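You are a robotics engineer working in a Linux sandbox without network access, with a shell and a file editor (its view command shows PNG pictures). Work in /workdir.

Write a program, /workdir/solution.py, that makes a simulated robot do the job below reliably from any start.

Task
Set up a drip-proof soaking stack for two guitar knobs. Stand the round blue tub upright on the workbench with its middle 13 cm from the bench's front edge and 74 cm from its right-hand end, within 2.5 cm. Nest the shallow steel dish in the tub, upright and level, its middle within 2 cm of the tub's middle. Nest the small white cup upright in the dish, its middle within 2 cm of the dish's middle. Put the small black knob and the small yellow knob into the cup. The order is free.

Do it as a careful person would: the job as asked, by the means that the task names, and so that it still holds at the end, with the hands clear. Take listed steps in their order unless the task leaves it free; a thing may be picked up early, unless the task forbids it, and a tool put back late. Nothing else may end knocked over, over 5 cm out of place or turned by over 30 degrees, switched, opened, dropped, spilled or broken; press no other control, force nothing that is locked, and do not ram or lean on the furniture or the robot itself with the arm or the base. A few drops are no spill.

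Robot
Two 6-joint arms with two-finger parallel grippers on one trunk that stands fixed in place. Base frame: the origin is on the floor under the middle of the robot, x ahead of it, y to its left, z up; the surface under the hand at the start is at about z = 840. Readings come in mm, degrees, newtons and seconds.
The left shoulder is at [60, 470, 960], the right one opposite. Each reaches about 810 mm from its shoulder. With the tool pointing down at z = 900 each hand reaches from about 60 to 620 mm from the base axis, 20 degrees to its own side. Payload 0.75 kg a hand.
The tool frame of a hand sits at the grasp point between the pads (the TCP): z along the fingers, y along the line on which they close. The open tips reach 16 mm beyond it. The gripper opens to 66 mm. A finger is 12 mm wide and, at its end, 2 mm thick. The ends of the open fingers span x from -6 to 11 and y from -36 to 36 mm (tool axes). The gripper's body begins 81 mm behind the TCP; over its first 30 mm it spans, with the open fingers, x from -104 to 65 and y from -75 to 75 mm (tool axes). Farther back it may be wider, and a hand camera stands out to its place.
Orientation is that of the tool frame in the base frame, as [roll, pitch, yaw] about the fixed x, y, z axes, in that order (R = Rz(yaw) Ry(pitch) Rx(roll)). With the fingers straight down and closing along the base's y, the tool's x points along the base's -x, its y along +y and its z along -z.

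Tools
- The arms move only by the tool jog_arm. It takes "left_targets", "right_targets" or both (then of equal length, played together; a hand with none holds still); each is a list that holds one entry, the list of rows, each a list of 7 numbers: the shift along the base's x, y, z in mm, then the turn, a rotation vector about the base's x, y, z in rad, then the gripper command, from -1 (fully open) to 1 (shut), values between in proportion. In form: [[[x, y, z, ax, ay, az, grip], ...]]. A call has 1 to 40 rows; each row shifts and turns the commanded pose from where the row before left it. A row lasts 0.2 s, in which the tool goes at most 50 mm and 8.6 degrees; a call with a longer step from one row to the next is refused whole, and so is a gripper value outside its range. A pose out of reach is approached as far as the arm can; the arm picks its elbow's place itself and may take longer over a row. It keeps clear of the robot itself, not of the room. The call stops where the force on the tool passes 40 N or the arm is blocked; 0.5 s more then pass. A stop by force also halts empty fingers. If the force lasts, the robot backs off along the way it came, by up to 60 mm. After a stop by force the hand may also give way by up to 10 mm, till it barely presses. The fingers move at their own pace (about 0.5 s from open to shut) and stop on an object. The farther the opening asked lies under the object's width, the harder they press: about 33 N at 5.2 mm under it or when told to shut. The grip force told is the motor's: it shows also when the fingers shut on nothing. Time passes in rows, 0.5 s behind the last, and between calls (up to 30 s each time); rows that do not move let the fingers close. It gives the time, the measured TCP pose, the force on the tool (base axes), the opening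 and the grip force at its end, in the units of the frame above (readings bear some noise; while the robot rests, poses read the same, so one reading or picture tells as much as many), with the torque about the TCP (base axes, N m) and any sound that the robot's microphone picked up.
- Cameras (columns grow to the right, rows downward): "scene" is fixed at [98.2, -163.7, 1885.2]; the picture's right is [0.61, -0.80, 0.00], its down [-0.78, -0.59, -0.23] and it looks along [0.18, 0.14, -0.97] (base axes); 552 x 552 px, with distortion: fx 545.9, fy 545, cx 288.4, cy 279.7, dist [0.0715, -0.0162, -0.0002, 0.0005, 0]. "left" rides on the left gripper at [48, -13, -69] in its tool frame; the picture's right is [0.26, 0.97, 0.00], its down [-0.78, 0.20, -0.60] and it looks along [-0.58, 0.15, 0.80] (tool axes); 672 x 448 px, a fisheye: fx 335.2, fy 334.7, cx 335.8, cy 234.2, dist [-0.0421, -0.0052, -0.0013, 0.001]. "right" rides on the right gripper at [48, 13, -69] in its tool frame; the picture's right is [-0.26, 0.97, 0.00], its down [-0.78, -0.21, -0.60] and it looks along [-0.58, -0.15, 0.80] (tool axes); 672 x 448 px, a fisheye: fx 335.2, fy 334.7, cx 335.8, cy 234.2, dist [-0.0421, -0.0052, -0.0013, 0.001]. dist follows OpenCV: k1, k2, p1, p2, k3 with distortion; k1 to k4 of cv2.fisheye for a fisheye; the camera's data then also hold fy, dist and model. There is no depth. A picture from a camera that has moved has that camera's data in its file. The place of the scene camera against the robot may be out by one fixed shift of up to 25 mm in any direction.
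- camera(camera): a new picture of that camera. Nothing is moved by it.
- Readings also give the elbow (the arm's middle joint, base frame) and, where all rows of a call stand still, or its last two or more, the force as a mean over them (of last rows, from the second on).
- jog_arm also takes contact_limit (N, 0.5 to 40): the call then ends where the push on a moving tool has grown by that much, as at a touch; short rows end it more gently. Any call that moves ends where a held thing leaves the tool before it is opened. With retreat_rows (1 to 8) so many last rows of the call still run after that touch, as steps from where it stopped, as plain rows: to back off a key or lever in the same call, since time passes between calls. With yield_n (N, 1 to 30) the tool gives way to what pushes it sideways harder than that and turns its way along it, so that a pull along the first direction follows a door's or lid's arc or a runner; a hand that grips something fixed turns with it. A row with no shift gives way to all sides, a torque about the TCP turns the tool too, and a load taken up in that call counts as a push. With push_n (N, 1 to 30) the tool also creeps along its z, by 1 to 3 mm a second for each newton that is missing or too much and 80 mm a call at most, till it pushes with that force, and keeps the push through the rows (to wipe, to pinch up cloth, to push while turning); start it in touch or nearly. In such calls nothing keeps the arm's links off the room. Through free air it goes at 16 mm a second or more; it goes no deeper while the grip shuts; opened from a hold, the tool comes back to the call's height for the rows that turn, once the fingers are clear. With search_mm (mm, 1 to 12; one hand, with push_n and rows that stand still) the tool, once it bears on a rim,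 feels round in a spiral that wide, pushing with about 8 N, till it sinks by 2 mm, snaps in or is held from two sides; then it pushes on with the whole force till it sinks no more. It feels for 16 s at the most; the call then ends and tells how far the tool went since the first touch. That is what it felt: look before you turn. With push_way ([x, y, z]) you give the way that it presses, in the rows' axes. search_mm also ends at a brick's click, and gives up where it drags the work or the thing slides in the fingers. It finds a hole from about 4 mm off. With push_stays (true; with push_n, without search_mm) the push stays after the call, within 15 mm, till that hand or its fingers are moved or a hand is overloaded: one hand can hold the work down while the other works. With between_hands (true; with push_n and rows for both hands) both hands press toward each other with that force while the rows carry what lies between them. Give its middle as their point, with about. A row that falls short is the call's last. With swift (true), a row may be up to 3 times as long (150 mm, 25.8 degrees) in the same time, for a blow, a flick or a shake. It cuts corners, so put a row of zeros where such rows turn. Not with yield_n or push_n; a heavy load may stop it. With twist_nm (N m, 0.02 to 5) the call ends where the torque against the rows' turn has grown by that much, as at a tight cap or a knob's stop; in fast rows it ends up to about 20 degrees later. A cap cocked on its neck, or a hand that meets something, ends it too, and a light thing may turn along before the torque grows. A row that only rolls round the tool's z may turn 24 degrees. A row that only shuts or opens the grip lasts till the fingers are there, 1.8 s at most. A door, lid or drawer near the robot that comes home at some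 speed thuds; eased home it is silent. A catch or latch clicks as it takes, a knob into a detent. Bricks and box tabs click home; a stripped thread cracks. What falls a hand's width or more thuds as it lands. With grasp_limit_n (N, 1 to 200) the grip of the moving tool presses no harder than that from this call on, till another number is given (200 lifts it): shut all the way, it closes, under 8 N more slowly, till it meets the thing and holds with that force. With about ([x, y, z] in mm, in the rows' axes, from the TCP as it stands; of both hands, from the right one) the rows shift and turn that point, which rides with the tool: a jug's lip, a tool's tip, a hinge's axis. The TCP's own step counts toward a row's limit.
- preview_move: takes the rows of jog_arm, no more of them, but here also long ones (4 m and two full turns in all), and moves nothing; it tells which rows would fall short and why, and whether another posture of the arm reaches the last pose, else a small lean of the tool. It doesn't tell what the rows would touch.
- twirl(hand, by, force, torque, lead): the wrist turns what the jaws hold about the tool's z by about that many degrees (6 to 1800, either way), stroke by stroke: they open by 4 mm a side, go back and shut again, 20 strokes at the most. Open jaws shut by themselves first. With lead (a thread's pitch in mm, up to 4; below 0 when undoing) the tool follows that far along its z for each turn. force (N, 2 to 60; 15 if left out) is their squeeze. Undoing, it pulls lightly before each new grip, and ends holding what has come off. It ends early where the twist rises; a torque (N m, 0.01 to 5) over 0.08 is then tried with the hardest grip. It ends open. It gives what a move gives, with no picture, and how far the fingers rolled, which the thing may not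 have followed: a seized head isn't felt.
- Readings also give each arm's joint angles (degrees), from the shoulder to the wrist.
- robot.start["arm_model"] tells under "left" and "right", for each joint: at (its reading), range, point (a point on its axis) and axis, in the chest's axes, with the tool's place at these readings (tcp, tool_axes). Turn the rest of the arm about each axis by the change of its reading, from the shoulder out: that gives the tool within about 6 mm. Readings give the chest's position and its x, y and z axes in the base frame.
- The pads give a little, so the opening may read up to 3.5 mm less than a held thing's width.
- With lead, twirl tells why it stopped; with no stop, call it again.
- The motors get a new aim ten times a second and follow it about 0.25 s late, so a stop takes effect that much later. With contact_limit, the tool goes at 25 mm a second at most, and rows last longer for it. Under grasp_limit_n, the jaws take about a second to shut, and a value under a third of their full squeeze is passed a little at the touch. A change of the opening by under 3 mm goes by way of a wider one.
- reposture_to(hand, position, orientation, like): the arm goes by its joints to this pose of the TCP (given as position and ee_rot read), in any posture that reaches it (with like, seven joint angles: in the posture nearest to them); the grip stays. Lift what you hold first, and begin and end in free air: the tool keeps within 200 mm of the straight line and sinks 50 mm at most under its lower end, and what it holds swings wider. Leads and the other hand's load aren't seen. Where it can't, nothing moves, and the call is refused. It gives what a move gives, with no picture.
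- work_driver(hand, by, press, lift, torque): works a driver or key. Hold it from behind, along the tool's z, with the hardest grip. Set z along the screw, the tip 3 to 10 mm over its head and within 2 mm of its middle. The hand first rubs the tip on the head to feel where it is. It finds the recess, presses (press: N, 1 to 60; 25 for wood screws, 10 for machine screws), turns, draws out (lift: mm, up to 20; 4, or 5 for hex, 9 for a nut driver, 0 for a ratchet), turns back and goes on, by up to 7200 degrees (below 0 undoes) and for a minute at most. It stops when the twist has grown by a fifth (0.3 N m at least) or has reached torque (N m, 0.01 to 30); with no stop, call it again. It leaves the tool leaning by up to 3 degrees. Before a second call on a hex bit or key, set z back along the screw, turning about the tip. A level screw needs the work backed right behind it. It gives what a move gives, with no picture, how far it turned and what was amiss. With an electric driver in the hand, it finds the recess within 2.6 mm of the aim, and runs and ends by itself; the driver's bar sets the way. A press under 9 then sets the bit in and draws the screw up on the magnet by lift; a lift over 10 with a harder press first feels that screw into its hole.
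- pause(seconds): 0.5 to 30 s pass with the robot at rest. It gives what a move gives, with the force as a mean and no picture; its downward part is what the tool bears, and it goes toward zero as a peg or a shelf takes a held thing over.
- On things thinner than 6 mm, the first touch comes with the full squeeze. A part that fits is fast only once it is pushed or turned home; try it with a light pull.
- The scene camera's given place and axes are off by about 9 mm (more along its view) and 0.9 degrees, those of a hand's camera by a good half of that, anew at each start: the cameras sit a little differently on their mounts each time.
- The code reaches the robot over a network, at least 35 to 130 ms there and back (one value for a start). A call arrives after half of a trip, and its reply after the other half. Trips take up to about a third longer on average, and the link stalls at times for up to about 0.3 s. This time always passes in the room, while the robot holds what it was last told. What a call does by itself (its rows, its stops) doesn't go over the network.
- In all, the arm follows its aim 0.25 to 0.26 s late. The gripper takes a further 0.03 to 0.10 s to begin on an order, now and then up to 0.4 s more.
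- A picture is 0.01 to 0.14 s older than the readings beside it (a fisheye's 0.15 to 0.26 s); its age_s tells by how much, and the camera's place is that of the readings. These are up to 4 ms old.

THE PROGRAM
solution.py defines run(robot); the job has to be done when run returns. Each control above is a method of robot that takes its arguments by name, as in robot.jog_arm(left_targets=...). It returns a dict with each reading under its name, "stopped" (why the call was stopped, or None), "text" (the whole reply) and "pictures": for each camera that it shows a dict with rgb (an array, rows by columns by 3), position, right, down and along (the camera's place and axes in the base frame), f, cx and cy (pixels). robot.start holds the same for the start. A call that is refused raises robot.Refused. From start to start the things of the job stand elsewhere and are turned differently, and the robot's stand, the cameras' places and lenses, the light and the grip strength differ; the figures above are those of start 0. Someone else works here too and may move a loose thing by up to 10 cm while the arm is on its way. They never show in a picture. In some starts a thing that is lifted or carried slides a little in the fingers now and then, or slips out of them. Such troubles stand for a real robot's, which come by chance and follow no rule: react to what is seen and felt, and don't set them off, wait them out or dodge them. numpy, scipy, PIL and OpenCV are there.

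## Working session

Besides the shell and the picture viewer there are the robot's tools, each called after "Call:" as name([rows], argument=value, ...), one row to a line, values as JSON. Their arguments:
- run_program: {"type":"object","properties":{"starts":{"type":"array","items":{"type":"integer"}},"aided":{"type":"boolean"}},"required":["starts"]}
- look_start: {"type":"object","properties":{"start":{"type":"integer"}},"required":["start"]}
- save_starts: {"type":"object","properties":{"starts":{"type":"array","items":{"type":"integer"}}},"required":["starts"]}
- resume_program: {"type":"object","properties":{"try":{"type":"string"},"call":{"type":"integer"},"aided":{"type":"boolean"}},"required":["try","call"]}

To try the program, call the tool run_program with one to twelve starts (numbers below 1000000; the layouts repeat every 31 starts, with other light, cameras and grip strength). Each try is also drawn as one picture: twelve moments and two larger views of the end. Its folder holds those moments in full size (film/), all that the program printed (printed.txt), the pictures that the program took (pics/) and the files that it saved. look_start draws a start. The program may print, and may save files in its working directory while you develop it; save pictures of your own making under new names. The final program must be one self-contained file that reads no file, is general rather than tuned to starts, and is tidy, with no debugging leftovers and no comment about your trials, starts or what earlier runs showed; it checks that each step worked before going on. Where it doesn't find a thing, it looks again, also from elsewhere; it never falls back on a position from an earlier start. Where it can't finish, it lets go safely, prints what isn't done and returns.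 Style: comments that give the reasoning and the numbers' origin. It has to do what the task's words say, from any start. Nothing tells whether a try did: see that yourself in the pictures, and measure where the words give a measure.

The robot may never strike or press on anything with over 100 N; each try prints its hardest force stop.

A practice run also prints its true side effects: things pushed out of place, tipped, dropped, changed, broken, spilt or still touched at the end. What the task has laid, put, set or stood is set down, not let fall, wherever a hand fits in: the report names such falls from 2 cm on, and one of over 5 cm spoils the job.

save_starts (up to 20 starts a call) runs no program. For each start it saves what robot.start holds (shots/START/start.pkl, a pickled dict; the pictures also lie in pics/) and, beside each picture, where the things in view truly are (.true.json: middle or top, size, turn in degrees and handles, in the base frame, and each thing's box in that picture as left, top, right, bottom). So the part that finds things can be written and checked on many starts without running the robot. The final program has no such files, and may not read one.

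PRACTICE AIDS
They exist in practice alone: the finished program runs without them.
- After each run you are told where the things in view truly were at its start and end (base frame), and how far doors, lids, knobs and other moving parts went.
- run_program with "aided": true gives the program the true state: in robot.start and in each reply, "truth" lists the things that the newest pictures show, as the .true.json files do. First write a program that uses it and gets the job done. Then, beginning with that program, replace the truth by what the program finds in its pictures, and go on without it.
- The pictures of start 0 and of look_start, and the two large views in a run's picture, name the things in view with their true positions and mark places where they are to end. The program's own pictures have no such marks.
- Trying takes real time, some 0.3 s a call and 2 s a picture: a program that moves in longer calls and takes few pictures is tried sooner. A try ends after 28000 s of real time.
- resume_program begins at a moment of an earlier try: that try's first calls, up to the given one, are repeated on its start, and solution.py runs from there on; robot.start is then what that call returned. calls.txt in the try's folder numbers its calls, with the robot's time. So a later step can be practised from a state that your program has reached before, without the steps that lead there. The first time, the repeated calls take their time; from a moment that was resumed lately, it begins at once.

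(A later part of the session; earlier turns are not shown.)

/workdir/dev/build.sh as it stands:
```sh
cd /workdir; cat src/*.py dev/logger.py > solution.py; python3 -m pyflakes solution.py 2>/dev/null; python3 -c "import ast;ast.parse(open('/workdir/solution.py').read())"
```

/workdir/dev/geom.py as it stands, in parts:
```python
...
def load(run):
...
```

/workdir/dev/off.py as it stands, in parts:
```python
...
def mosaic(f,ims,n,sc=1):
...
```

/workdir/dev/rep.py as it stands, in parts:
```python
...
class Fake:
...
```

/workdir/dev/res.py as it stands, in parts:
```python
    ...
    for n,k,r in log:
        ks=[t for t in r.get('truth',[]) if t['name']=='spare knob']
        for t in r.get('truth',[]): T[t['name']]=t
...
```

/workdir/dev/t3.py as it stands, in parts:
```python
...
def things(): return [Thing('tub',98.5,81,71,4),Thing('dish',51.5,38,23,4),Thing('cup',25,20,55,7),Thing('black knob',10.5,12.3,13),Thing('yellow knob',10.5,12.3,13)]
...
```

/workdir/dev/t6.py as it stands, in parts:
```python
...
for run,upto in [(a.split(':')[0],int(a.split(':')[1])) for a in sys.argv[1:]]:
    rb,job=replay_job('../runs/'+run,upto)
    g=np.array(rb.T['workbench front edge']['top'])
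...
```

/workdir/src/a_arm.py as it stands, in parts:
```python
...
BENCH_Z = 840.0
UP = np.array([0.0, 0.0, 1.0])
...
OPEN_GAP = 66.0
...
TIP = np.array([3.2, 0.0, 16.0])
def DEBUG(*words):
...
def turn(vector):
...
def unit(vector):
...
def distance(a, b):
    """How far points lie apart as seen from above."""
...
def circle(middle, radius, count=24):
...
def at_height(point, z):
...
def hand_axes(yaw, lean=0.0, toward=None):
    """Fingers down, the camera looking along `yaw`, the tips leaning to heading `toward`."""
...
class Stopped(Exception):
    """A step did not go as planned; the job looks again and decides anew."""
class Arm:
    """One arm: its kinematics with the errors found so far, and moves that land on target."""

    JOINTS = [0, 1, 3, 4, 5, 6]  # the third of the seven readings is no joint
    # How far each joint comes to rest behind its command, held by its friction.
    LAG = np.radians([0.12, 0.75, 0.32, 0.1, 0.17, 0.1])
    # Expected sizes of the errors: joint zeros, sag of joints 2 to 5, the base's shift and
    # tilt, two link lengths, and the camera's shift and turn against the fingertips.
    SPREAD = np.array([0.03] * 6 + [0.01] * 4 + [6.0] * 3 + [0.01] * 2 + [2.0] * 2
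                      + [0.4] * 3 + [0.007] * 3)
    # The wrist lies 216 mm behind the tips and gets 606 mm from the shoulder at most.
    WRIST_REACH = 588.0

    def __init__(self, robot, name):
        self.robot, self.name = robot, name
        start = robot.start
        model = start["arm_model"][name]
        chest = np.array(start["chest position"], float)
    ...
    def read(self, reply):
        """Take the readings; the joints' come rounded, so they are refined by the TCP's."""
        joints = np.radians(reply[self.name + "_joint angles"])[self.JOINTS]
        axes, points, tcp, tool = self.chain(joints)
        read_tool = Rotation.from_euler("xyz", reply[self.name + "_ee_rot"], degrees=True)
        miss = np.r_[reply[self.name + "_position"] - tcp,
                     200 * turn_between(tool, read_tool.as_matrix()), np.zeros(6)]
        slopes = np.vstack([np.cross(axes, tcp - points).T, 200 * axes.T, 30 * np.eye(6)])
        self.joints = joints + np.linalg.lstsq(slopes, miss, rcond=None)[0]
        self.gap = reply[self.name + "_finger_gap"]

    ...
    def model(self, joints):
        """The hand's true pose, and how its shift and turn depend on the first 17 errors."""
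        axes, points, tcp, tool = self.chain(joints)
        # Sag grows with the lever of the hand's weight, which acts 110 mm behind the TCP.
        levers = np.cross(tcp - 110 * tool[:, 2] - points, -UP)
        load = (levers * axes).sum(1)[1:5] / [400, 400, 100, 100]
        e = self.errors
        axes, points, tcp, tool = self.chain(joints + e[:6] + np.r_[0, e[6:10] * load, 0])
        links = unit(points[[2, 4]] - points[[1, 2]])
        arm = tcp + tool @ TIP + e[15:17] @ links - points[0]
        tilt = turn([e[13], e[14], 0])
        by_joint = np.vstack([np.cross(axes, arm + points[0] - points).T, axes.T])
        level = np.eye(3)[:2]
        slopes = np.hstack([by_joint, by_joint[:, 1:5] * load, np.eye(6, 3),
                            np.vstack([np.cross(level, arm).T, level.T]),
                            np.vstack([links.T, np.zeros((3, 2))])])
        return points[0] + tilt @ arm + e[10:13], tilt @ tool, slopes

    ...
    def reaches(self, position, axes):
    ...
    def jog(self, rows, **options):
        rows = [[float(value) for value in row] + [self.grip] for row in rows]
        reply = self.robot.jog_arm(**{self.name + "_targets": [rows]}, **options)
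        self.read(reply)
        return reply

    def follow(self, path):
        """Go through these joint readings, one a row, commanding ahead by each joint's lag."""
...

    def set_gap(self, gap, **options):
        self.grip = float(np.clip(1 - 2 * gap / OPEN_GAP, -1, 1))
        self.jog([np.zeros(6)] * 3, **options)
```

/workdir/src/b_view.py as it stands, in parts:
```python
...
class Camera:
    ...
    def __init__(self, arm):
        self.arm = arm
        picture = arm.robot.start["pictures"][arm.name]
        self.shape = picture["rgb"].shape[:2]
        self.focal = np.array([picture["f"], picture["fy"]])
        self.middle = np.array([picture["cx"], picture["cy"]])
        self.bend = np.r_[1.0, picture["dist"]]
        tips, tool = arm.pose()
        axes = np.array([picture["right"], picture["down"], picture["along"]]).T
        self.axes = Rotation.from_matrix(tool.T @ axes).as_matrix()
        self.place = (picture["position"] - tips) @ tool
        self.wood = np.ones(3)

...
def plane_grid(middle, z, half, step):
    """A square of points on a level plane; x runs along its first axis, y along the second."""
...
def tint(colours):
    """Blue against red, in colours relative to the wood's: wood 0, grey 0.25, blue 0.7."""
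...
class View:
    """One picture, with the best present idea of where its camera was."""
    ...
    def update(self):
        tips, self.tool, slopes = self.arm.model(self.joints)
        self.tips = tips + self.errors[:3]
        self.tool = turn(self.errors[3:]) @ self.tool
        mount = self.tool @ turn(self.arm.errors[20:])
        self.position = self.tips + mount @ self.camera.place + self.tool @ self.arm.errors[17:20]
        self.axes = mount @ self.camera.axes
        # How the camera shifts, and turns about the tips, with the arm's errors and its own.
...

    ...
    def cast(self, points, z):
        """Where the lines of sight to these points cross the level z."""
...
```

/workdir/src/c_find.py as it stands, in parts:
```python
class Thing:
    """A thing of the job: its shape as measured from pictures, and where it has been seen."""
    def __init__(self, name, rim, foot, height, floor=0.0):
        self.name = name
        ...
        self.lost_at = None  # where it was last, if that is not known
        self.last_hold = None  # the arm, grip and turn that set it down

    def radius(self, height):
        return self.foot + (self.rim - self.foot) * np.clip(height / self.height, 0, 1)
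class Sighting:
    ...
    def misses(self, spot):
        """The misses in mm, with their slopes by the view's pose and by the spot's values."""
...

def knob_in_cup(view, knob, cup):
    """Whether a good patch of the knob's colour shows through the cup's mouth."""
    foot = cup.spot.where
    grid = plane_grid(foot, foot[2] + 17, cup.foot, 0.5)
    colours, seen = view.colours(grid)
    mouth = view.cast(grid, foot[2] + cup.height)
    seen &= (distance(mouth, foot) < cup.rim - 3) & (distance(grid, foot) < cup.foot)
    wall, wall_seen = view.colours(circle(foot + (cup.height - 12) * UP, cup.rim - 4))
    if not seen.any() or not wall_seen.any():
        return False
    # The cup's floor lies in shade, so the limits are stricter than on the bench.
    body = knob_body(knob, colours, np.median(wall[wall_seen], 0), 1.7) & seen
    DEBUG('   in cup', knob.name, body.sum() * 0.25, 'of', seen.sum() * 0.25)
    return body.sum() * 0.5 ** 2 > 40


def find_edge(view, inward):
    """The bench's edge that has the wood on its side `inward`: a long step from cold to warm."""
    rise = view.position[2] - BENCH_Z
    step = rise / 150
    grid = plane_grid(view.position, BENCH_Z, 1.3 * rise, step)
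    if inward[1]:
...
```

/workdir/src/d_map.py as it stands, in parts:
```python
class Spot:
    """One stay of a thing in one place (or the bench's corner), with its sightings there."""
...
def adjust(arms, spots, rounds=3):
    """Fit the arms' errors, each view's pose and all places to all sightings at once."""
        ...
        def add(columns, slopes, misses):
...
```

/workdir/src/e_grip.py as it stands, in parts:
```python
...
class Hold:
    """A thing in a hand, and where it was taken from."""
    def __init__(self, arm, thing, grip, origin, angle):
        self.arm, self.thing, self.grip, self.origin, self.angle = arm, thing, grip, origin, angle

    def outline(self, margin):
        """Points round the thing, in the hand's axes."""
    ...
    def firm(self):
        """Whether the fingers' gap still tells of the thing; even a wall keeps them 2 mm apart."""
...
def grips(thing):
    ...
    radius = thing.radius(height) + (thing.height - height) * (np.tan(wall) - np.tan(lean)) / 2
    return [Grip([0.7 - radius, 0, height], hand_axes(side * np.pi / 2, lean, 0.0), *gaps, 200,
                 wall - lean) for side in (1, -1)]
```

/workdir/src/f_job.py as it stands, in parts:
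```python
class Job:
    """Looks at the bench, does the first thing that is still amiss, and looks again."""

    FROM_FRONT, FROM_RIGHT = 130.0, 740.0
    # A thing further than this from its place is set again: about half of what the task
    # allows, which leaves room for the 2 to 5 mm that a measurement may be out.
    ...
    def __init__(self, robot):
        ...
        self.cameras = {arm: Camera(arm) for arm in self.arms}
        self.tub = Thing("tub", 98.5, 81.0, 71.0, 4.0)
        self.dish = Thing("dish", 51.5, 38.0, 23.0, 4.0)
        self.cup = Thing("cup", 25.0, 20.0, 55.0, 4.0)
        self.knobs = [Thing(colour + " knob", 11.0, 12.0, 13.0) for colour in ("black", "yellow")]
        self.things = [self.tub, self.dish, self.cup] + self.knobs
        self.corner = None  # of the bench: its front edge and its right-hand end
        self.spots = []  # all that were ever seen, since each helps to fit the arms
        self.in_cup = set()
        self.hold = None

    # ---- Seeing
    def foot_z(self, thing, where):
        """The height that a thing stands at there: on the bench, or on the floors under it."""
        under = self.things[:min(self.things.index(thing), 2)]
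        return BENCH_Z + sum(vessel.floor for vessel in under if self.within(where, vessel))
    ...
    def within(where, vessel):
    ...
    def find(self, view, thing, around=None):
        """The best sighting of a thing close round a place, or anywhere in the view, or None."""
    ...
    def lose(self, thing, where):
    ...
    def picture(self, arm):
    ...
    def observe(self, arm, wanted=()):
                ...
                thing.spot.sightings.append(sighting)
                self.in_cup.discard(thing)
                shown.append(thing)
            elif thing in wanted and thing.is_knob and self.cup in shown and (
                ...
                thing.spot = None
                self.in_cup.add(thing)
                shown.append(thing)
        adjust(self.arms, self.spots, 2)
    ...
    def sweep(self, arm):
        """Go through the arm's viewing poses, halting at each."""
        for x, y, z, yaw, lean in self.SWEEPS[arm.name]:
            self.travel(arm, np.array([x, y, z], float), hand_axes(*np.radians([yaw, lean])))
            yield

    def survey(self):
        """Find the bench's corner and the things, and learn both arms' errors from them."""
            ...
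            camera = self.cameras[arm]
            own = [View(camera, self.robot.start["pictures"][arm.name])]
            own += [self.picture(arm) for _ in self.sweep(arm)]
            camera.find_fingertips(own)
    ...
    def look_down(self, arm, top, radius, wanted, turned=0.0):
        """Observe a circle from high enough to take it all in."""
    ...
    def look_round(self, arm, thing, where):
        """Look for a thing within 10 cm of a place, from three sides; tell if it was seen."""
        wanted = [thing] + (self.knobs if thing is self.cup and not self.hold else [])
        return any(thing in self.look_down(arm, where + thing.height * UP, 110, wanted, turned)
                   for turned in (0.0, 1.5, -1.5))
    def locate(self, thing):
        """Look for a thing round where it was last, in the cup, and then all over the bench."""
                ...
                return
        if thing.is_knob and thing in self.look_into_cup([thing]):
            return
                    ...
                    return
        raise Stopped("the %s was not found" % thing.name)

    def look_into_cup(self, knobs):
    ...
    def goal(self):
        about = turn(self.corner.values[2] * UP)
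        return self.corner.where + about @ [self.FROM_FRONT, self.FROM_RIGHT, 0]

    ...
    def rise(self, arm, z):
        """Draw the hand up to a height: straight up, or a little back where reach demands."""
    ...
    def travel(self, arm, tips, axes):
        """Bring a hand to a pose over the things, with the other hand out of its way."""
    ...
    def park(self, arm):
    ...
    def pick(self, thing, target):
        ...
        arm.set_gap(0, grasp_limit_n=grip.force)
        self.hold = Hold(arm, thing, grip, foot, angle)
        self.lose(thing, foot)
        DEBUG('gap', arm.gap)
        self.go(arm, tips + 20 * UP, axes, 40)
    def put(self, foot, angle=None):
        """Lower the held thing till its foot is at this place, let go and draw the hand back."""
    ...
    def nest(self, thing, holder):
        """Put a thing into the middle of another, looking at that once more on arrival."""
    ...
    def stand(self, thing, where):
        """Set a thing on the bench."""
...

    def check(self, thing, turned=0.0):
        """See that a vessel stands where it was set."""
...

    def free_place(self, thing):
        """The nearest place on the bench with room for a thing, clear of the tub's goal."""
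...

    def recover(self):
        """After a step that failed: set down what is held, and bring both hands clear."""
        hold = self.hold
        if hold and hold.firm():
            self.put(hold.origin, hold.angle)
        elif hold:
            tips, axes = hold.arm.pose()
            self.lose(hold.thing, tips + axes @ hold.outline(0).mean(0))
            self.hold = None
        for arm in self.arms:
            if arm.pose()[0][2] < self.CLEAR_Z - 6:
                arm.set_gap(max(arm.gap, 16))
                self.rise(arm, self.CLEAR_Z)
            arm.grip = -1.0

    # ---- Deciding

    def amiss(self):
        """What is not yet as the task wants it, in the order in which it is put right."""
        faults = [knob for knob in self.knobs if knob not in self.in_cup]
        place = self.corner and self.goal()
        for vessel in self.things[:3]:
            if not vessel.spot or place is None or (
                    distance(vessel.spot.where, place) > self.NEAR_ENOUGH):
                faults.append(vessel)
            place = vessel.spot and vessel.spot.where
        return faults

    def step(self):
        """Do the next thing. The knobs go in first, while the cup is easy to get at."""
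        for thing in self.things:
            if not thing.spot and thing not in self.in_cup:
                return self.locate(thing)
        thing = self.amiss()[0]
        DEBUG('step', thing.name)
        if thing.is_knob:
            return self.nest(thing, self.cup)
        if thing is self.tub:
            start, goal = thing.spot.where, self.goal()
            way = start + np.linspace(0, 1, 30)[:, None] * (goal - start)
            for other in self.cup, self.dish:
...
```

```bash
cd /workdir/dev && export OMP_NUM_THREADS=1 OPENBLAS_NUM_THREADS=1 && cat > t8.py <<'E'
from rep import *
Arm.SPREAD[15:17]=0.01
for R in ({98.5:98.5,51.5:52.2,25.0:25.5},{98.5:98.9,51.5:52.4,25.0:25.6},{98.5:99.2,51.5:52.6,25.0:25.8}):
  print(R)
  for f in sorted(glob.glob('cache/*.pkl')):
    job,T=pickle.load(open(f,'rb'))
    for sp in job.spots[1:]:
        for s in sp.sightings:
            if s.radius: s.radius=R[s.radius]
    adjust(job.arms,job.spots,5)
    g=np.array(T['workbench front edge']['top']); tub=np.array(T['plastic tub']['centre'])
    res={}
    for sp in job.spots[1:]:
        for s in sp.sightings:
            if s.radius: res.setdefault(s.radius,[]).append(s.misses(sp.values)[0].mean())
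    print('  ',f[10:-4],'bias',((tub-g)-(job.tub.spot.where-job.goal()))[:2],'z',job.right.errors[12].round(1),np.degrees(job.right.errors[1:3]),{k:(round(float(np.mean(v)),2),len(v)) for k,v in res.items()})
E
python t8.py
```

```text
{98.5: 98.5, 51.5: 52.2, 25.0: 25.5}
   start0 bias [5.  0.7] z -0.0 [-0.5  0.2] {98.5: (0.15, 14), 52.2: (-0.1, 24), 25.5: (-0.06, 23)}
   start10 bias [3.8 6. ] z 0.9 [-0.5 -0.6] {98.5: (0.07, 16), 52.2: (-0.03, 47), 25.5: (0.1, 43)}
   start11 bias [3.8 1.4] z 0.8 [-1.   0.9] {98.5: (0.18, 10), 52.2: (0.1, 20), 25.5: (-0.19, 15)}
   start2 bias [6.9 9.3] z -2.6 [-1.  -0.4] {98.5: (0.04, 15), 52.2: (-0.13, 38), 25.5: (0.25, 50)}
   start5 bias [4.5 4.1] z -1.0 [-0.6 -0. ] {98.5: (0.03, 11), 52.2: (0.09, 19), 25.5: (0.02, 15)}
   start8 bias [4.6 3.5] z -0.6 [-0.4  0.1] {98.5: (0.23, 9), 52.2: (0.07, 17), 25.5: (-0.07, 14)}
{98.5: 98.9, 51.5: 52.4, 25.0: 25.6}
   start0 bias [ 4.8 -0.1] z 0.3 [-0.4  0.1] {98.9: (0.06, 14), 52.4: (-0.2, 24), 25.6: (-0.12, 23)}
   start10 bias [3.3 4.8] z 1.2 [-0.3 -0.7] {98.9: (0.0, 16), 52.4: (-0.12, 47), 25.6: (0.04, 43)}
   start11 bias [3.7 0.5] z 1.3 [-0.9  0.9] {98.9: (0.08, 10), 52.4: (0.0, 20), 25.6: (-0.25, 15)}
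   start2 bias [6.5 7.2] z -2.2 [-0.9 -0.5] {98.9: (0.0, 15), 52.4: (-0.2, 38), 25.6: (0.19, 50)}
   start5 bias [4.4 3. ] z -0.8 [-0.5 -0.1] {98.9: (-0.08, 11), 52.4: (-0.02, 19), 25.6: (-0.04, 15)}
   start8 bias [4.5 2.5] z -0.2 [-0.3  0. ] {98.9: (0.11, 9), 52.4: (-0.04, 17), 25.6: (-0.14, 14)}
{98.5: 99.2, 51.5: 52.6, 25.0: 25.8}
   start0 bias [ 4.7 -1. ] z 0.7 [-0.3  0.1] {99.2: (0.01, 14), 52.6: (-0.3, 24), 25.8: (-0.27, 23)}
   start10 bias [2.9 3.3] z 1.7 [-0.  -0.8] {99.2: (-0.05, 16), 52.6: (-0.2, 47), 25.8: (-0.1, 43)}
   start11 bias [ 3.7 -0.4] z 1.8 [-0.7  0.8] {99.2: (0.03, 10), 52.6: (-0.1, 20), 25.8: (-0.41, 15)}
   start2 bias [6.2 4.9] z -1.5 [-0.6 -0.5] {99.2: (-0.02, 15), 52.6: (-0.26, 38), 25.8: (0.06, 50)}
   start5 bias [4.3 1.9] z -0.5 [-0.4 -0.1] {99.2: (-0.15, 11), 52.6: (-0.13, 19), 25.8: (-0.19, 15)}
   start8 bias [4.3 1.6] z 0.2 [-0.2  0. ] {99.2: (0.03, 9), 52.6: (-0.15, 17), 25.8: (-0.31, 14)}
```

```bash
cd /workdir && cp -r src src_v1 && python - <<'E'
import re
def sub(f,a,b,n=1):
    s=open(f).read(); assert s.count(a)>=1,(f,a); open(f,'w').write(s.replace(a,b) if n==0 else s.replace(a,b,n))
A='src/a_arm.py'
sub(A,'''    # tilt, two link lengths, and the camera's shift and turn against the fingertips.
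    SPREAD = np.array([0.03] * 6 + [0.01] * 4 + [6.0] * 3 + [0.01] * 2 + [2.0] * 2
                      + [0.4] * 3 + [0.007] * 3)''','''    # tilt, and the camera's shift and turn against the fingertips.
    SPREAD = np.array([0.03] * 6 + [0.01] * 4 + [6.0] * 3 + [0.01] * 2 + [0.4] * 3 + [0.007] * 3)''')
sub(A,'first 17 errors','first 15 errors')
sub(A,'''        links = unit(points[[2, 4]] - points[[1, 2]])
        arm = tcp + tool @ TIP + e[15:17] @ links - points[0]
''','''        arm = tcp + tool @ TIP - points[0]
''')
sub(A,'''                            np.vstack([np.cross(level, arm).T, level.T]),
                            np.vstack([links.T, np.zeros((3, 2))])])''','''                            np.vstack([np.cross(level, arm).T, level.T])])''')
sub(A,'''        reply = self.robot.jog_arm(**{self.name + "_targets": [rows]}, **options)
''','''        try:
            reply = self.robot.jog_arm(**{self.name + "_targets": [rows]}, **options)
        except self.robot.Refused as refusal:
            raise Stopped("a move of the %s hand was refused: %s" % (self.name, refusal))
''')
B='src/b_view.py'
sub(B,'self.arm.errors[20:]','self.arm.errors[18:]'); sub(B,'self.arm.errors[17:20]','self.arm.errors[15:18]')
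C='src/c_find.py'
s=open(C).read()
a=s.index('def knob_in_cup'); b=s.index('def find_edge')
s=s[:a]+'''def knob_in_cup(view, knob, cup):
    """Whether the knob's colour shows through the cup's mouth, against the cup's grey wall."""
    foot = cup.spot.where
    grid = plane_grid(foot, foot[2] + cup.floor + knob.height, cup.foot, 0.5)
    colours, seen = view.colours(grid)
    mouth = view.cast(grid, foot[2] + cup.height)
    seen &= (distance(mouth, foot) < cup.rim - 3) & (distance(grid, foot) < cup.foot)
    wall, wall_seen = view.colours(circle(foot + (cup.height - 12) * UP, cup.rim - 4))
    if not seen.any() or not wall_seen.any():
        return False
    wall = np.median(wall[wall_seen], 0)
    if knob.name == "black knob":
        body = colours.max(-1) < 0.3 * wall.max()
    else:
        body = (tint(colours) < tint(wall) - 0.28) & (colours[..., 0] > 0.15)
    DEBUG('   in cup', knob.name, (body & seen).sum() * 0.25, 'of', seen.sum() * 0.25)
    # The ring of plastic round a knob's metal cap shows with 150 to 250 square mm.
    return (body & seen).sum() * 0.5 ** 2 > 50


'''+s[b:]
s=s.replace('''        self.last_hold = None  # the arm, grip and turn that set it down
''','''        self.last_hold = None  # the arm, grip and turn that set it down
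        self.tries = 8  # left for handling it; a search in vain costs 4
''')
open(C,'w').write(s)
sub('src/e_grip.py','0.7 - radius','1.0 - radius')

F='src/f_job.py'
sub(F,'''    FROM_FRONT, FROM_RIGHT = 130.0, 740.0
''','''    # The bench's edges are rounded: the wood is seen to end 3.5 mm inside them.
    GOAL = np.array([130.0 - 3.5, 740.0 - 3.5, 0.0])
''')
sub(F,'''        about = turn(self.corner.values[2] * UP)
        return self.corner.where + about @ [self.FROM_FRONT, self.FROM_RIGHT, 0]''','''        return self.corner.where + turn(self.corner.values[2] * UP) @ self.GOAL''')
sub(F,'Thing("tub", 98.5,','Thing("tub", 98.9,'); sub(F,'Thing("dish", 51.5,','Thing("dish", 52.4,'); sub(F,'Thing("cup", 25.0,','Thing("cup", 25.6,')
sub(F,'''        self.things = [self.tub, self.dish, self.cup] + self.knobs
''','''        self.vessels = [self.tub, self.dish, self.cup]
        self.things = self.vessels + self.knobs
''')
sub(F,'''        self.in_cup = set()
        self.hold = None
''','''        self.in_cup = []  # the knobs, from the bottom up
        self.cup_moved = False  # since the knobs were last seen in it
        self.sweeps = {arm: 0 for arm in self.arms}
        self.hold = None
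''')
sub(F,'under = self.things[:min(self.things.index(thing), 2)]','under = self.vessels[:min(self.things.index(thing), 2)]')
sub(F,'''                self.in_cup.discard(thing)
                shown.append(thing)''','''                self.in_cup = [knob for knob in self.in_cup if knob is not thing]
                shown.append(thing)''')
sub(F,'''                self.in_cup.add(thing)
''','''                self.in_cup += [thing] * (thing not in self.in_cup)
''')
sub(F,'''        """Go through the arm's viewing poses, halting at each."""
        for x, y, z, yaw, lean in self.SWEEPS[arm.name]:
            self.travel(arm, np.array([x, y, z], float), hand_axes(*np.radians([yaw, lean])))
            yield
''','''        """Go through the arm's viewing poses, halting at each; every round varies them."""
        variation = [(0, 0, 0, 0, 0), (0, 30, -20, 25, 0), (-20, -30, 0, -25, 5)][self.sweeps[arm] % 3]
        self.sweeps[arm] += 1
        for pose in np.array(self.SWEEPS[arm.name], float) + variation:
            tips, axes = pose[:3], hand_axes(*np.radians(pose[3:]))
            if arm.reaches(tips, axes):
                self.travel(arm, tips, axes)
                yield
''')
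sub(F,'''            own = [View(camera, self.robot.start["pictures"][arm.name])]
''','''            own = [self.picture(arm) if self.sweeps[arm] else
                   View(camera, self.robot.start["pictures"][arm.name])]
''')
sub(F,'''        wanted = [thing] + (self.knobs if thing is self.cup and not self.hold else [])
        return any(thing in self.look_down(arm, where + thing.height * UP, 110, wanted, turned)''','''        return any(thing in self.look_down(arm, where + thing.height * UP, 110, [thing], turned)''')
sub(F,'''        if thing.is_knob and thing in self.look_into_cup([thing]):''','''        if thing.is_knob and self.cup.spot and thing in self.look_into_cup([thing]):''')
sub(F,'''        raise Stopped("the %s was not found" % thing.name)''','''        thing.tries -= 4
        raise Stopped("the %s was not found" % thing.name)''')
sub(F,'''        self.hold = Hold(arm, thing, grip, foot, angle)
''','''        self.hold = Hold(arm, thing, grip, foot, angle)
        self.cup_moved |= thing is self.cup
''')
s=open(F).read()
a=s.index('    def check(self, thing, turned'); b=s.index('    def free_place')
s=s[:a]+'''    def check(self, thing):
        """See where a vessel stands that was just set down, and those nested with it."""
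        where = thing.spot.where
        unseen = [vessel for vessel in self.vessels
                  if vessel.spot and distance(vessel.spot.where, where) < self.tub.foot]
        for turned in (0.0, 1.2):
            shown = self.look_down(self.right, where + thing.height * UP, 105, unseen, turned)
            unseen = [vessel for vessel in unseen if vessel not in shown]
            if not unseen:
                break
        for vessel in unseen:
            self.lose(vessel, where)

    def check_knobs(self):
        """See that the knobs are still in the cup; the upper one hides the other but keeps it in."""
        self.cup_moved = False
        knobs = list(self.in_cup)
        shown = self.look_into_cup(knobs)
        if knobs[-1] not in shown:
            self.in_cup = [knob for knob in self.in_cup if knob in shown]
            for knob in knobs:
                knob.lost_at = at_height(self.cup.spot.where, BENCH_Z)

'''+s[b:]
a=s.index('    def recover(self)')
s=s[:a]+'''    def recover(self):
        """After a step that failed: set down what is held, and bring both hands clear."""
        hold = self.hold
        if hold:
            hold.arm.rest()
            if hold.firm() and hold.put_backs < 2:
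                hold.put_backs += 1
                self.put(hold.origin, hold.angle)
            else:
                # Either the fingers are empty, or the thing bears on something and goes no lower.
                tips, axes = hold.arm.pose()
                self.lose(hold.thing, tips + axes @ hold.outline(0).mean(0))
                self.hold = None
                hold.arm.set_gap(hold.grip.free_gap)
        for arm in self.arms:
            if arm.pose()[0][2] < self.CLEAR_Z - 6:
                self.rise(arm, self.CLEAR_Z)
            arm.grip = -1.0

    # ---- Deciding

    def amiss(self):
        """What is not yet as the task wants it. The knobs come first, while the cup is easy
        to get at; then the vessels from the bottom up."""
        faults = [knob for knob in self.knobs if knob not in self.in_cup]
        place = self.corner and self.goal()
        for vessel in self.vessels:
            if not vessel.spot or place is None or (
                    distance(vessel.spot.where, place) > self.NEAR_ENOUGH):
                faults.append(vessel)
            place = vessel.spot and vessel.spot.where
        return faults

    def holder(self, thing):
        return {self.tub: None, self.dish: self.tub, self.cup: self.dish}.get(thing, self.cup)

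    def mend(self, thing):
        """Bring a thing to its place, or first set aside what stands in its way."""
        thing.tries -= 1
        if thing is self.tub:
            start, goal = thing.spot.where, self.goal()
            way = start + np.linspace(0, 1, 30)[:, None] * (goal - start)
            for other in self.cup, self.dish:
                if other.spot and not self.within(other.spot.where, thing) and (
                        distance(way, other.spot.where).min() < thing.rim + other.rim + 5):
                    return self.stand(other, self.free_place(other))
            return self.stand(thing, goal)
        if thing is self.dish and self.cup.spot and any(
                self.within(self.cup.spot.where, vessel) for vessel in (self.tub, self.dish)):
            return self.stand(self.cup, self.free_place(self.cup))
        return self.nest(thing, self.holder(thing))

    def step(self):
        """Do the next thing, and tell whether there was one."""
        missing = [thing for thing in self.things
                   if not thing.spot and thing not in self.in_cup and thing.tries > 0]
        ready = [thing for thing in self.amiss() if thing.spot and thing.tries > 0
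                 and (thing is self.tub or self.holder(thing).spot)]
        if not self.corner:
            self.survey()
        elif missing:
            self.locate(missing[0])
        elif self.cup_moved and self.cup.spot and self.in_cup:
            self.check_knobs()
        elif ready:
            DEBUG('step', ready[0].name)
            self.mend(ready[0])
        else:
            return False
        return True

    def leave(self):
        self.recover()
        for arm in self.arms:
            self.park(arm)

    def work(self):
        # Seven steps do when nothing goes wrong.
        for _ in range(30):
            try:
                self.recover()
                if not self.step() or not self.corner and self.sweeps[self.left] > 2:
                    break
            except Stopped as reason:
                print(reason)
                DEBUG('STOPPED', reason)
        for _ in range(4):
            try:
                self.leave()
                break
            except Stopped as reason:
                print(reason)
        DEBUG('end', self.goal(), [(t.name, t.spot and t.spot.where) for t in self.things])
        for thing in self.amiss():
            print("not done: the %s was not seen in its place" % thing.name)


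def run(robot):
    Job(robot).work()
'''
s=s.replace('''                if not self.step() or not self.corner and self.sweeps[self.left] > 2:
                    break''','''                if not self.step():
                    break''')
s=s.replace('''        if not self.corner:
            self.survey()
''','''        if not self.corner:
            if self.sweeps[self.right] > 2:
                return False
            self.survey()
''')
open(F,'w').write(s)
sub('src/e_grip.py','''        self.arm, self.thing, self.grip, self.origin, self.angle = arm, thing, grip, origin, angle
''','''        self.arm, self.thing, self.grip, self.origin, self.angle = arm, thing, grip, origin, angle
        self.put_backs = 0
''')
sub(A,'''    def set_gap(self, gap, **options):
        self.grip = float(np.clip(1 - 2 * gap / OPEN_GAP, -1, 1))
        self.jog([np.zeros(6)] * 3, **options)''','''    def rest(self, **options):
        """Stand still till the fingers have got where they were sent."""
        self.jog([np.zeros(6)] * 3, **options)

    def set_gap(self, gap, **options):
        self.grip = float(np.clip(1 - 2 * gap / OPEN_GAP, -1, 1))
        self.rest(**options)''')
E
sh dev/build.sh && cd dev && export OMP_NUM_THREADS=1 OPENBLAS_NUM_THREADS=1 && cat > t9.py <<'E'
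# knob_in_cup on every view that shows the cup, against the truth
from rep import *
import rep
for run in sys.argv[1:]:
    rb=Fake('../runs/'+run,110); job=Job(rb); job.survey(); out=[]
    L=[]; rep.DEBUG=lambda *w: L.append(w)
    T={}
    for i,(n,k,r) in enumerate(rb.log[:130]):
        for arm in job.arms:
            if arm.name+'_position' in r: arm.read(r)
        if n!='camera' or i<rb.i-22: continue
        arm=job.right if k['camera']=='right' else job.left
        v=View(job.cameras[arm],r['pictures'][arm.name])
        s=job.find(v,job.cup)
        if not s: continue
        job.cup.spot=Spot(s.where); L.clear()
        for kn in job.knobs: knob_in_cup(v,kn,job.cup)
        ks=[t['centre'] for t in r['truth'] if t['name']=='spare knob' and distance(t['centre'],s.where)<25]
        out.append('%d:n%d b%d y%d/%d'%(i,len(ks),L[0][2],L[1][2],L[0][4]) if len(L)==2 else '%d:-'%i)
    print(run,' | '.join(out),flush=True)
E
(python t9.py 009_start0 009_start5 009_start2 > /tmp/a.txt 2>&1 &  python t9.py 009_start8 009_start11 009_start10 > /tmp/b.txt 2>&1; wait); cat /tmp/a.txt /tmp/b.txt
```

```text
009_start0 2:n0 b221 y0/1046 | 4:n0 b126 y0/901 | 6:- | 8:n0 b112 y0/953 | 18:- | 31:n0 b135 y0/1217 | 41:n1 b208 y0/1253 | 52:n1 b230 y0/1207 | 60:n2 b86 y171/1253 | 62:n2 b115 y274/1212 | 64:n2 b46 y171/832 | 67:n2 b50 y165/787 | 69:n2 b83 y183/1253 | 71:n2 b20 y58/1038 | 73:n2 b58 y65/874 | 75:- | 77:n2 b157 y265/924 | 88:- | 92:n2 b111 y277/1212 | 117:n0 b0 y0/991 | 126:n2 b30 y90/804
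009_start5 3:n0 b198 y0/1243 | 5:n0 b48 y0/789 | 9:n0 b21 y0/792 | 19:n0 b0 y0/9 | 37:n0 b125 y0/1219 | 47:n1 b218 y0/1253 | 59:n1 b222 y0/1220 | 70:n2 b139 y225/1253 | 72:n2 b125 y266/1240 | 116:n2 b0 y0/33 | 125:n2 b17 y104/753
009_start2 3:n0 b232 y0/841 | 5:n0 b56 y0/926 | 7:n0 b0 y0/76 | 9:n0 b90 y0/1157 | 23:n0 b0 y0/447 | 31:n0 b25 y0/1167 | 39:n1 b222 y0/1253 | 50:n1 b283 y0/1184 | 59:n2 b122 y205/1253 | 61:n2 b154 y261/1238 | 63:n2 b10 y60/1003 | 66:n2 b78 y219/865 | 68:n2 b120 y201/1253 | 70:n2 b35 y64/820 | 72:n2 b41 y55/1116 | 74:n2 b0 y0/81 | 76:n2 b109 y159/1147 | 91:n2 b131 y250/1238 | 93:n2 b24 y44/992 | 96:n2 b73 y231/867 | 98:n2 b97 y184/1253 | 100:n2 b43 y57/822 | 102:n2 b34 y89/1116 | 104:n2 b0 y0/71 | 106:n2 b103 y176/1148 | 121:n2 b114 y261/1233 | 123:n2 b14 y48/986 | 126:n2 b65 y196/858 | 128:n2 b105 y190/1254
009_start8 3:n0 b209 y0/1158 | 5:n0 b51 y0/711 | 9:n0 b51 y0/809 | 19:- | 33:n0 b130 y0/1253 | 42:n1 b232 y0/1253 | 53:n1 b307 y0/1253 | 64:n2 b175 y187/1253 | 66:n2 b137 y304/1133 | 91:n2 b0 y0/2 | 111:n2 b106 y288/840 | 129:n2 b19 y96/642
009_start11 3:n0 b213 y0/1018 | 5:n0 b161 y0/851 | 7:n0 b0 y0/3 | 9:n0 b165 y0/955 | 33:n0 b1 y0/666 | 44:n0 b14 y0/1216 | 52:n1 b211 y0/1253 | 63:n1 b232 y0/1207 | 71:n2 b94 y182/1253 | 73:n2 b115 y293/1179 | 105:n2 b5 y67/686
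009_start10 2:n0 b52 y0/441 | 6:n0 b0 y0/334 | 8:n0 b219 y0/1253 | 30:n0 b31 y0/1123 | 41:n1 b268 y0/1253 | 52:n1 b248 y0/1122 | 60:n2 b191 y179/1253 | 62:n2 b102 y204/908 | 64:n2 b162 y127/1023 | 67:n2 b30 y86/847 | 69:n2 b184 y171/1253 | 71:n2 b5 y0/432 | 75:n2 b0 y0/298 | 77:n2 b188 y175/1253 | 92:n2 b138 y222/885 | 94:n2 b109 y103/1016 | 97:n2 b31 y75/850 | 99:n2 b198 y189/1253 | 101:n2 b15 y0/445 | 105:n2 b0 y0/301 | 107:n2 b150 y160/1253 | 122:n2 b127 y221/900 | 124:n2 b144 y153/1016 | 127:n2 b30 y84/854 | 129:n2 b226 y183/1253
```

```bash
cd /workdir/dev && export OMP_NUM_THREADS=1 OPENBLAS_NUM_THREADS=1 && cat > t10.py <<'E'
from rep import *
from off import mosaic
D={}
for run,idx in [a.split(':') for a in sys.argv[2:]]:
    rb=Fake('../runs/'+run,110); job=Job(rb); job.survey()
    for i in map(int,idx.split(',')):
        for n,k,r in rb.log[:i+1]:
            for arm in job.arms:
                if arm.name+'_position' in r: arm.read(r)
        arm=job.right if k['camera']=='right' else job.left
        v=View(job.cameras[arm],r['pictures'][arm.name]); s=job.find(v,job.cup)
        g=plane_grid(s.where,s.where[2]+17,35,0.5); c,seen=v.colours(g)
        wall,ws=v.colours(circle(s.where+43*UP,21.6)); wall=np.median(wall[ws],0)
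        mouth=v.cast(g,s.where[2]+55); seen&=(distance(mouth,s.where)<22.6)&(distance(g,s.where)<20)
        D[run[9:],i]=(c,seen,wall,v.camera.wood)
pickle.dump(D,open(sys.argv[1],'wb'))
E
(python t10.py /tmp/d1.pkl 009_start0:2,4,8,31,41,52 009_start5:3,5,9,37,47,59 009_start2:3,5,9,31,39,50 > /tmp/a.txt 2>&1 &  python t10.py /tmp/d2.pkl 009_start8:3,5,9,33,42,53 009_start11:3,5,9,44,52,63 009_start10:2,6,8,30,41,52 > /tmp/b.txt 2>&1; wait); cat /tmp/a.txt /tmp/b.txt; python - <<'E'
from off import *
D={**pickle.load(open('/tmp/d1.pkl','rb')),**pickle.load(open('/tmp/d2.pkl','rb'))}
ims=[]
for k,(c,seen,wall,wood) in D.items():
    im=np.clip(c*wood,0,255).astype(np.uint8).copy(); cs,_=cv2.findContours(seen.astype(np.uint8),0,2); cv2.drawContours(im,cs,-1,(0,255,0),1); ims.append(im)
mosaic('m1.png',ims,6,1.4)
E
```

```text
(no output)
```

View /workdir/dev/m1.png

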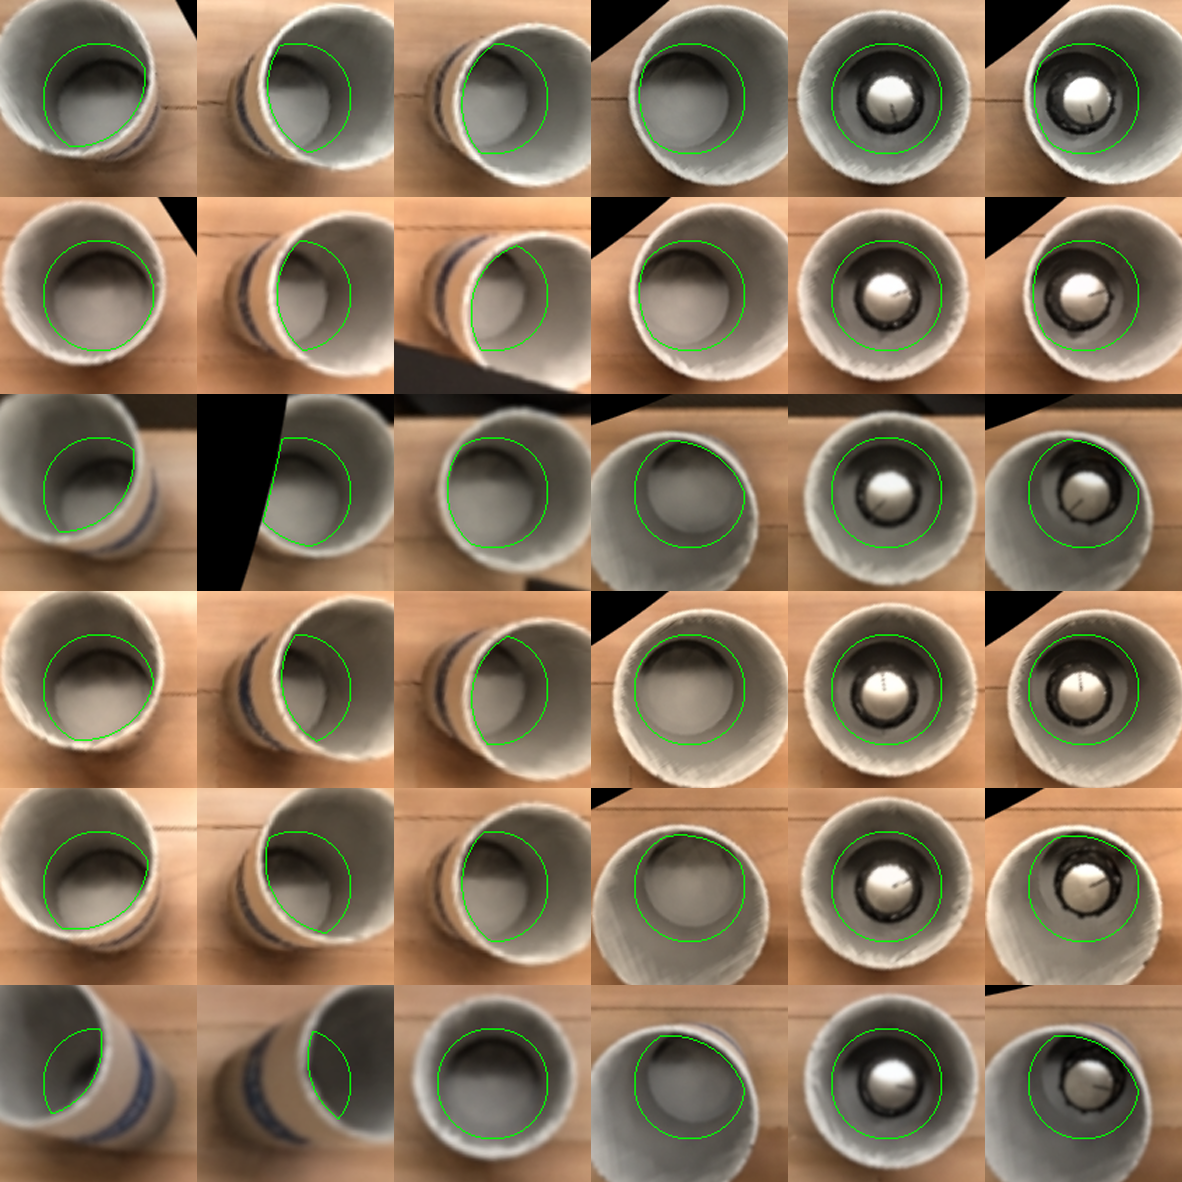

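```bash
cd /workdir/dev && python - <<'E'
from off import *
D={**pickle.load(open('/tmp/d1.pkl','rb')),**pickle.load(open('/tmp/d2.pkl','rb'))}
x,y=np.mgrid[-70:71,-70:71]*0.5; sec=((np.arctan2(y,x)+np.pi)/(2*np.pi)*16).astype(int)%16
for th in (0.3,0.35,0.4):
  print(th)
  out=[]
  for k,(c,seen,wall,wood) in D.items():
    body=(c.max(-1)<th*wall.max())&seen
    out.append(int((np.bincount(sec[body],minlength=16)*0.25>2).sum()))
  print(np.array(out).reshape(6,6))
E
```

```text
0.3
[[ 8  6  5  6 16 14]
 [ 6  3  2  6 16 14]
 [ 7  5  5  3 16 12]
 [ 7  3  3  6 16 16]
 [ 8  6  6  2 16 16]
 [ 4  0  7  3 16 11]]
0.35
[[ 8  7  7  6 16 16]
 [ 7  5  2  6 16 14]
 [ 8  5  5  4 16 15]
 [ 8  5  4  6 16 16]
 [ 8  7  7  2 16 16]
 [ 4  0  7  4 16 13]]
0.4
[[ 8  8  7  6 16 16]
 [ 8  6  4  6 16 16]
 [ 8  5  7  5 16 16]
 [ 8  6  5  6 16 16]
 [ 8  7  8  3 16 16]
 [ 5  0  7  5 16 14]]
```

```bash
cd /workdir && python - <<'E'
C='src/c_find.py'
s=open(C).read()
a=s.index('    if knob.name == "black knob":\n        body = colours.max(-1) < 0.3'); b=s.index('def find_edge')
s=s[:a]+'''    if knob.name == "black knob":
        # The wall's shadow is as dark, but covers half of the floor at most.
        body, least = colours.max(-1) < 0.38 * wall.max(), 11
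    else:
        body, least = (tint(colours) < tint(wall) - 0.28) & (colours[..., 0] > 0.15), 5
    # The plastic shows as a ring round the metal cap: count the sixteenths that hold some.
    x, y, _ = (grid - foot)[body & seen].T
    sectors = np.histogram(np.arctan2(y, x), 16, (-np.pi, np.pi))[0]
    DEBUG('   in cup', knob.name, (sectors > 8).sum(), 'area', len(x) / 4, 'of', seen.sum() * 0.25)
    return (sectors > 8).sum() >= least


'''+s[b:]
open(C,'w').write(s)
E
sh dev/build.sh && python -c "import ast;ast.parse(open('solution.py').read())"
```

```text
(no output)
```

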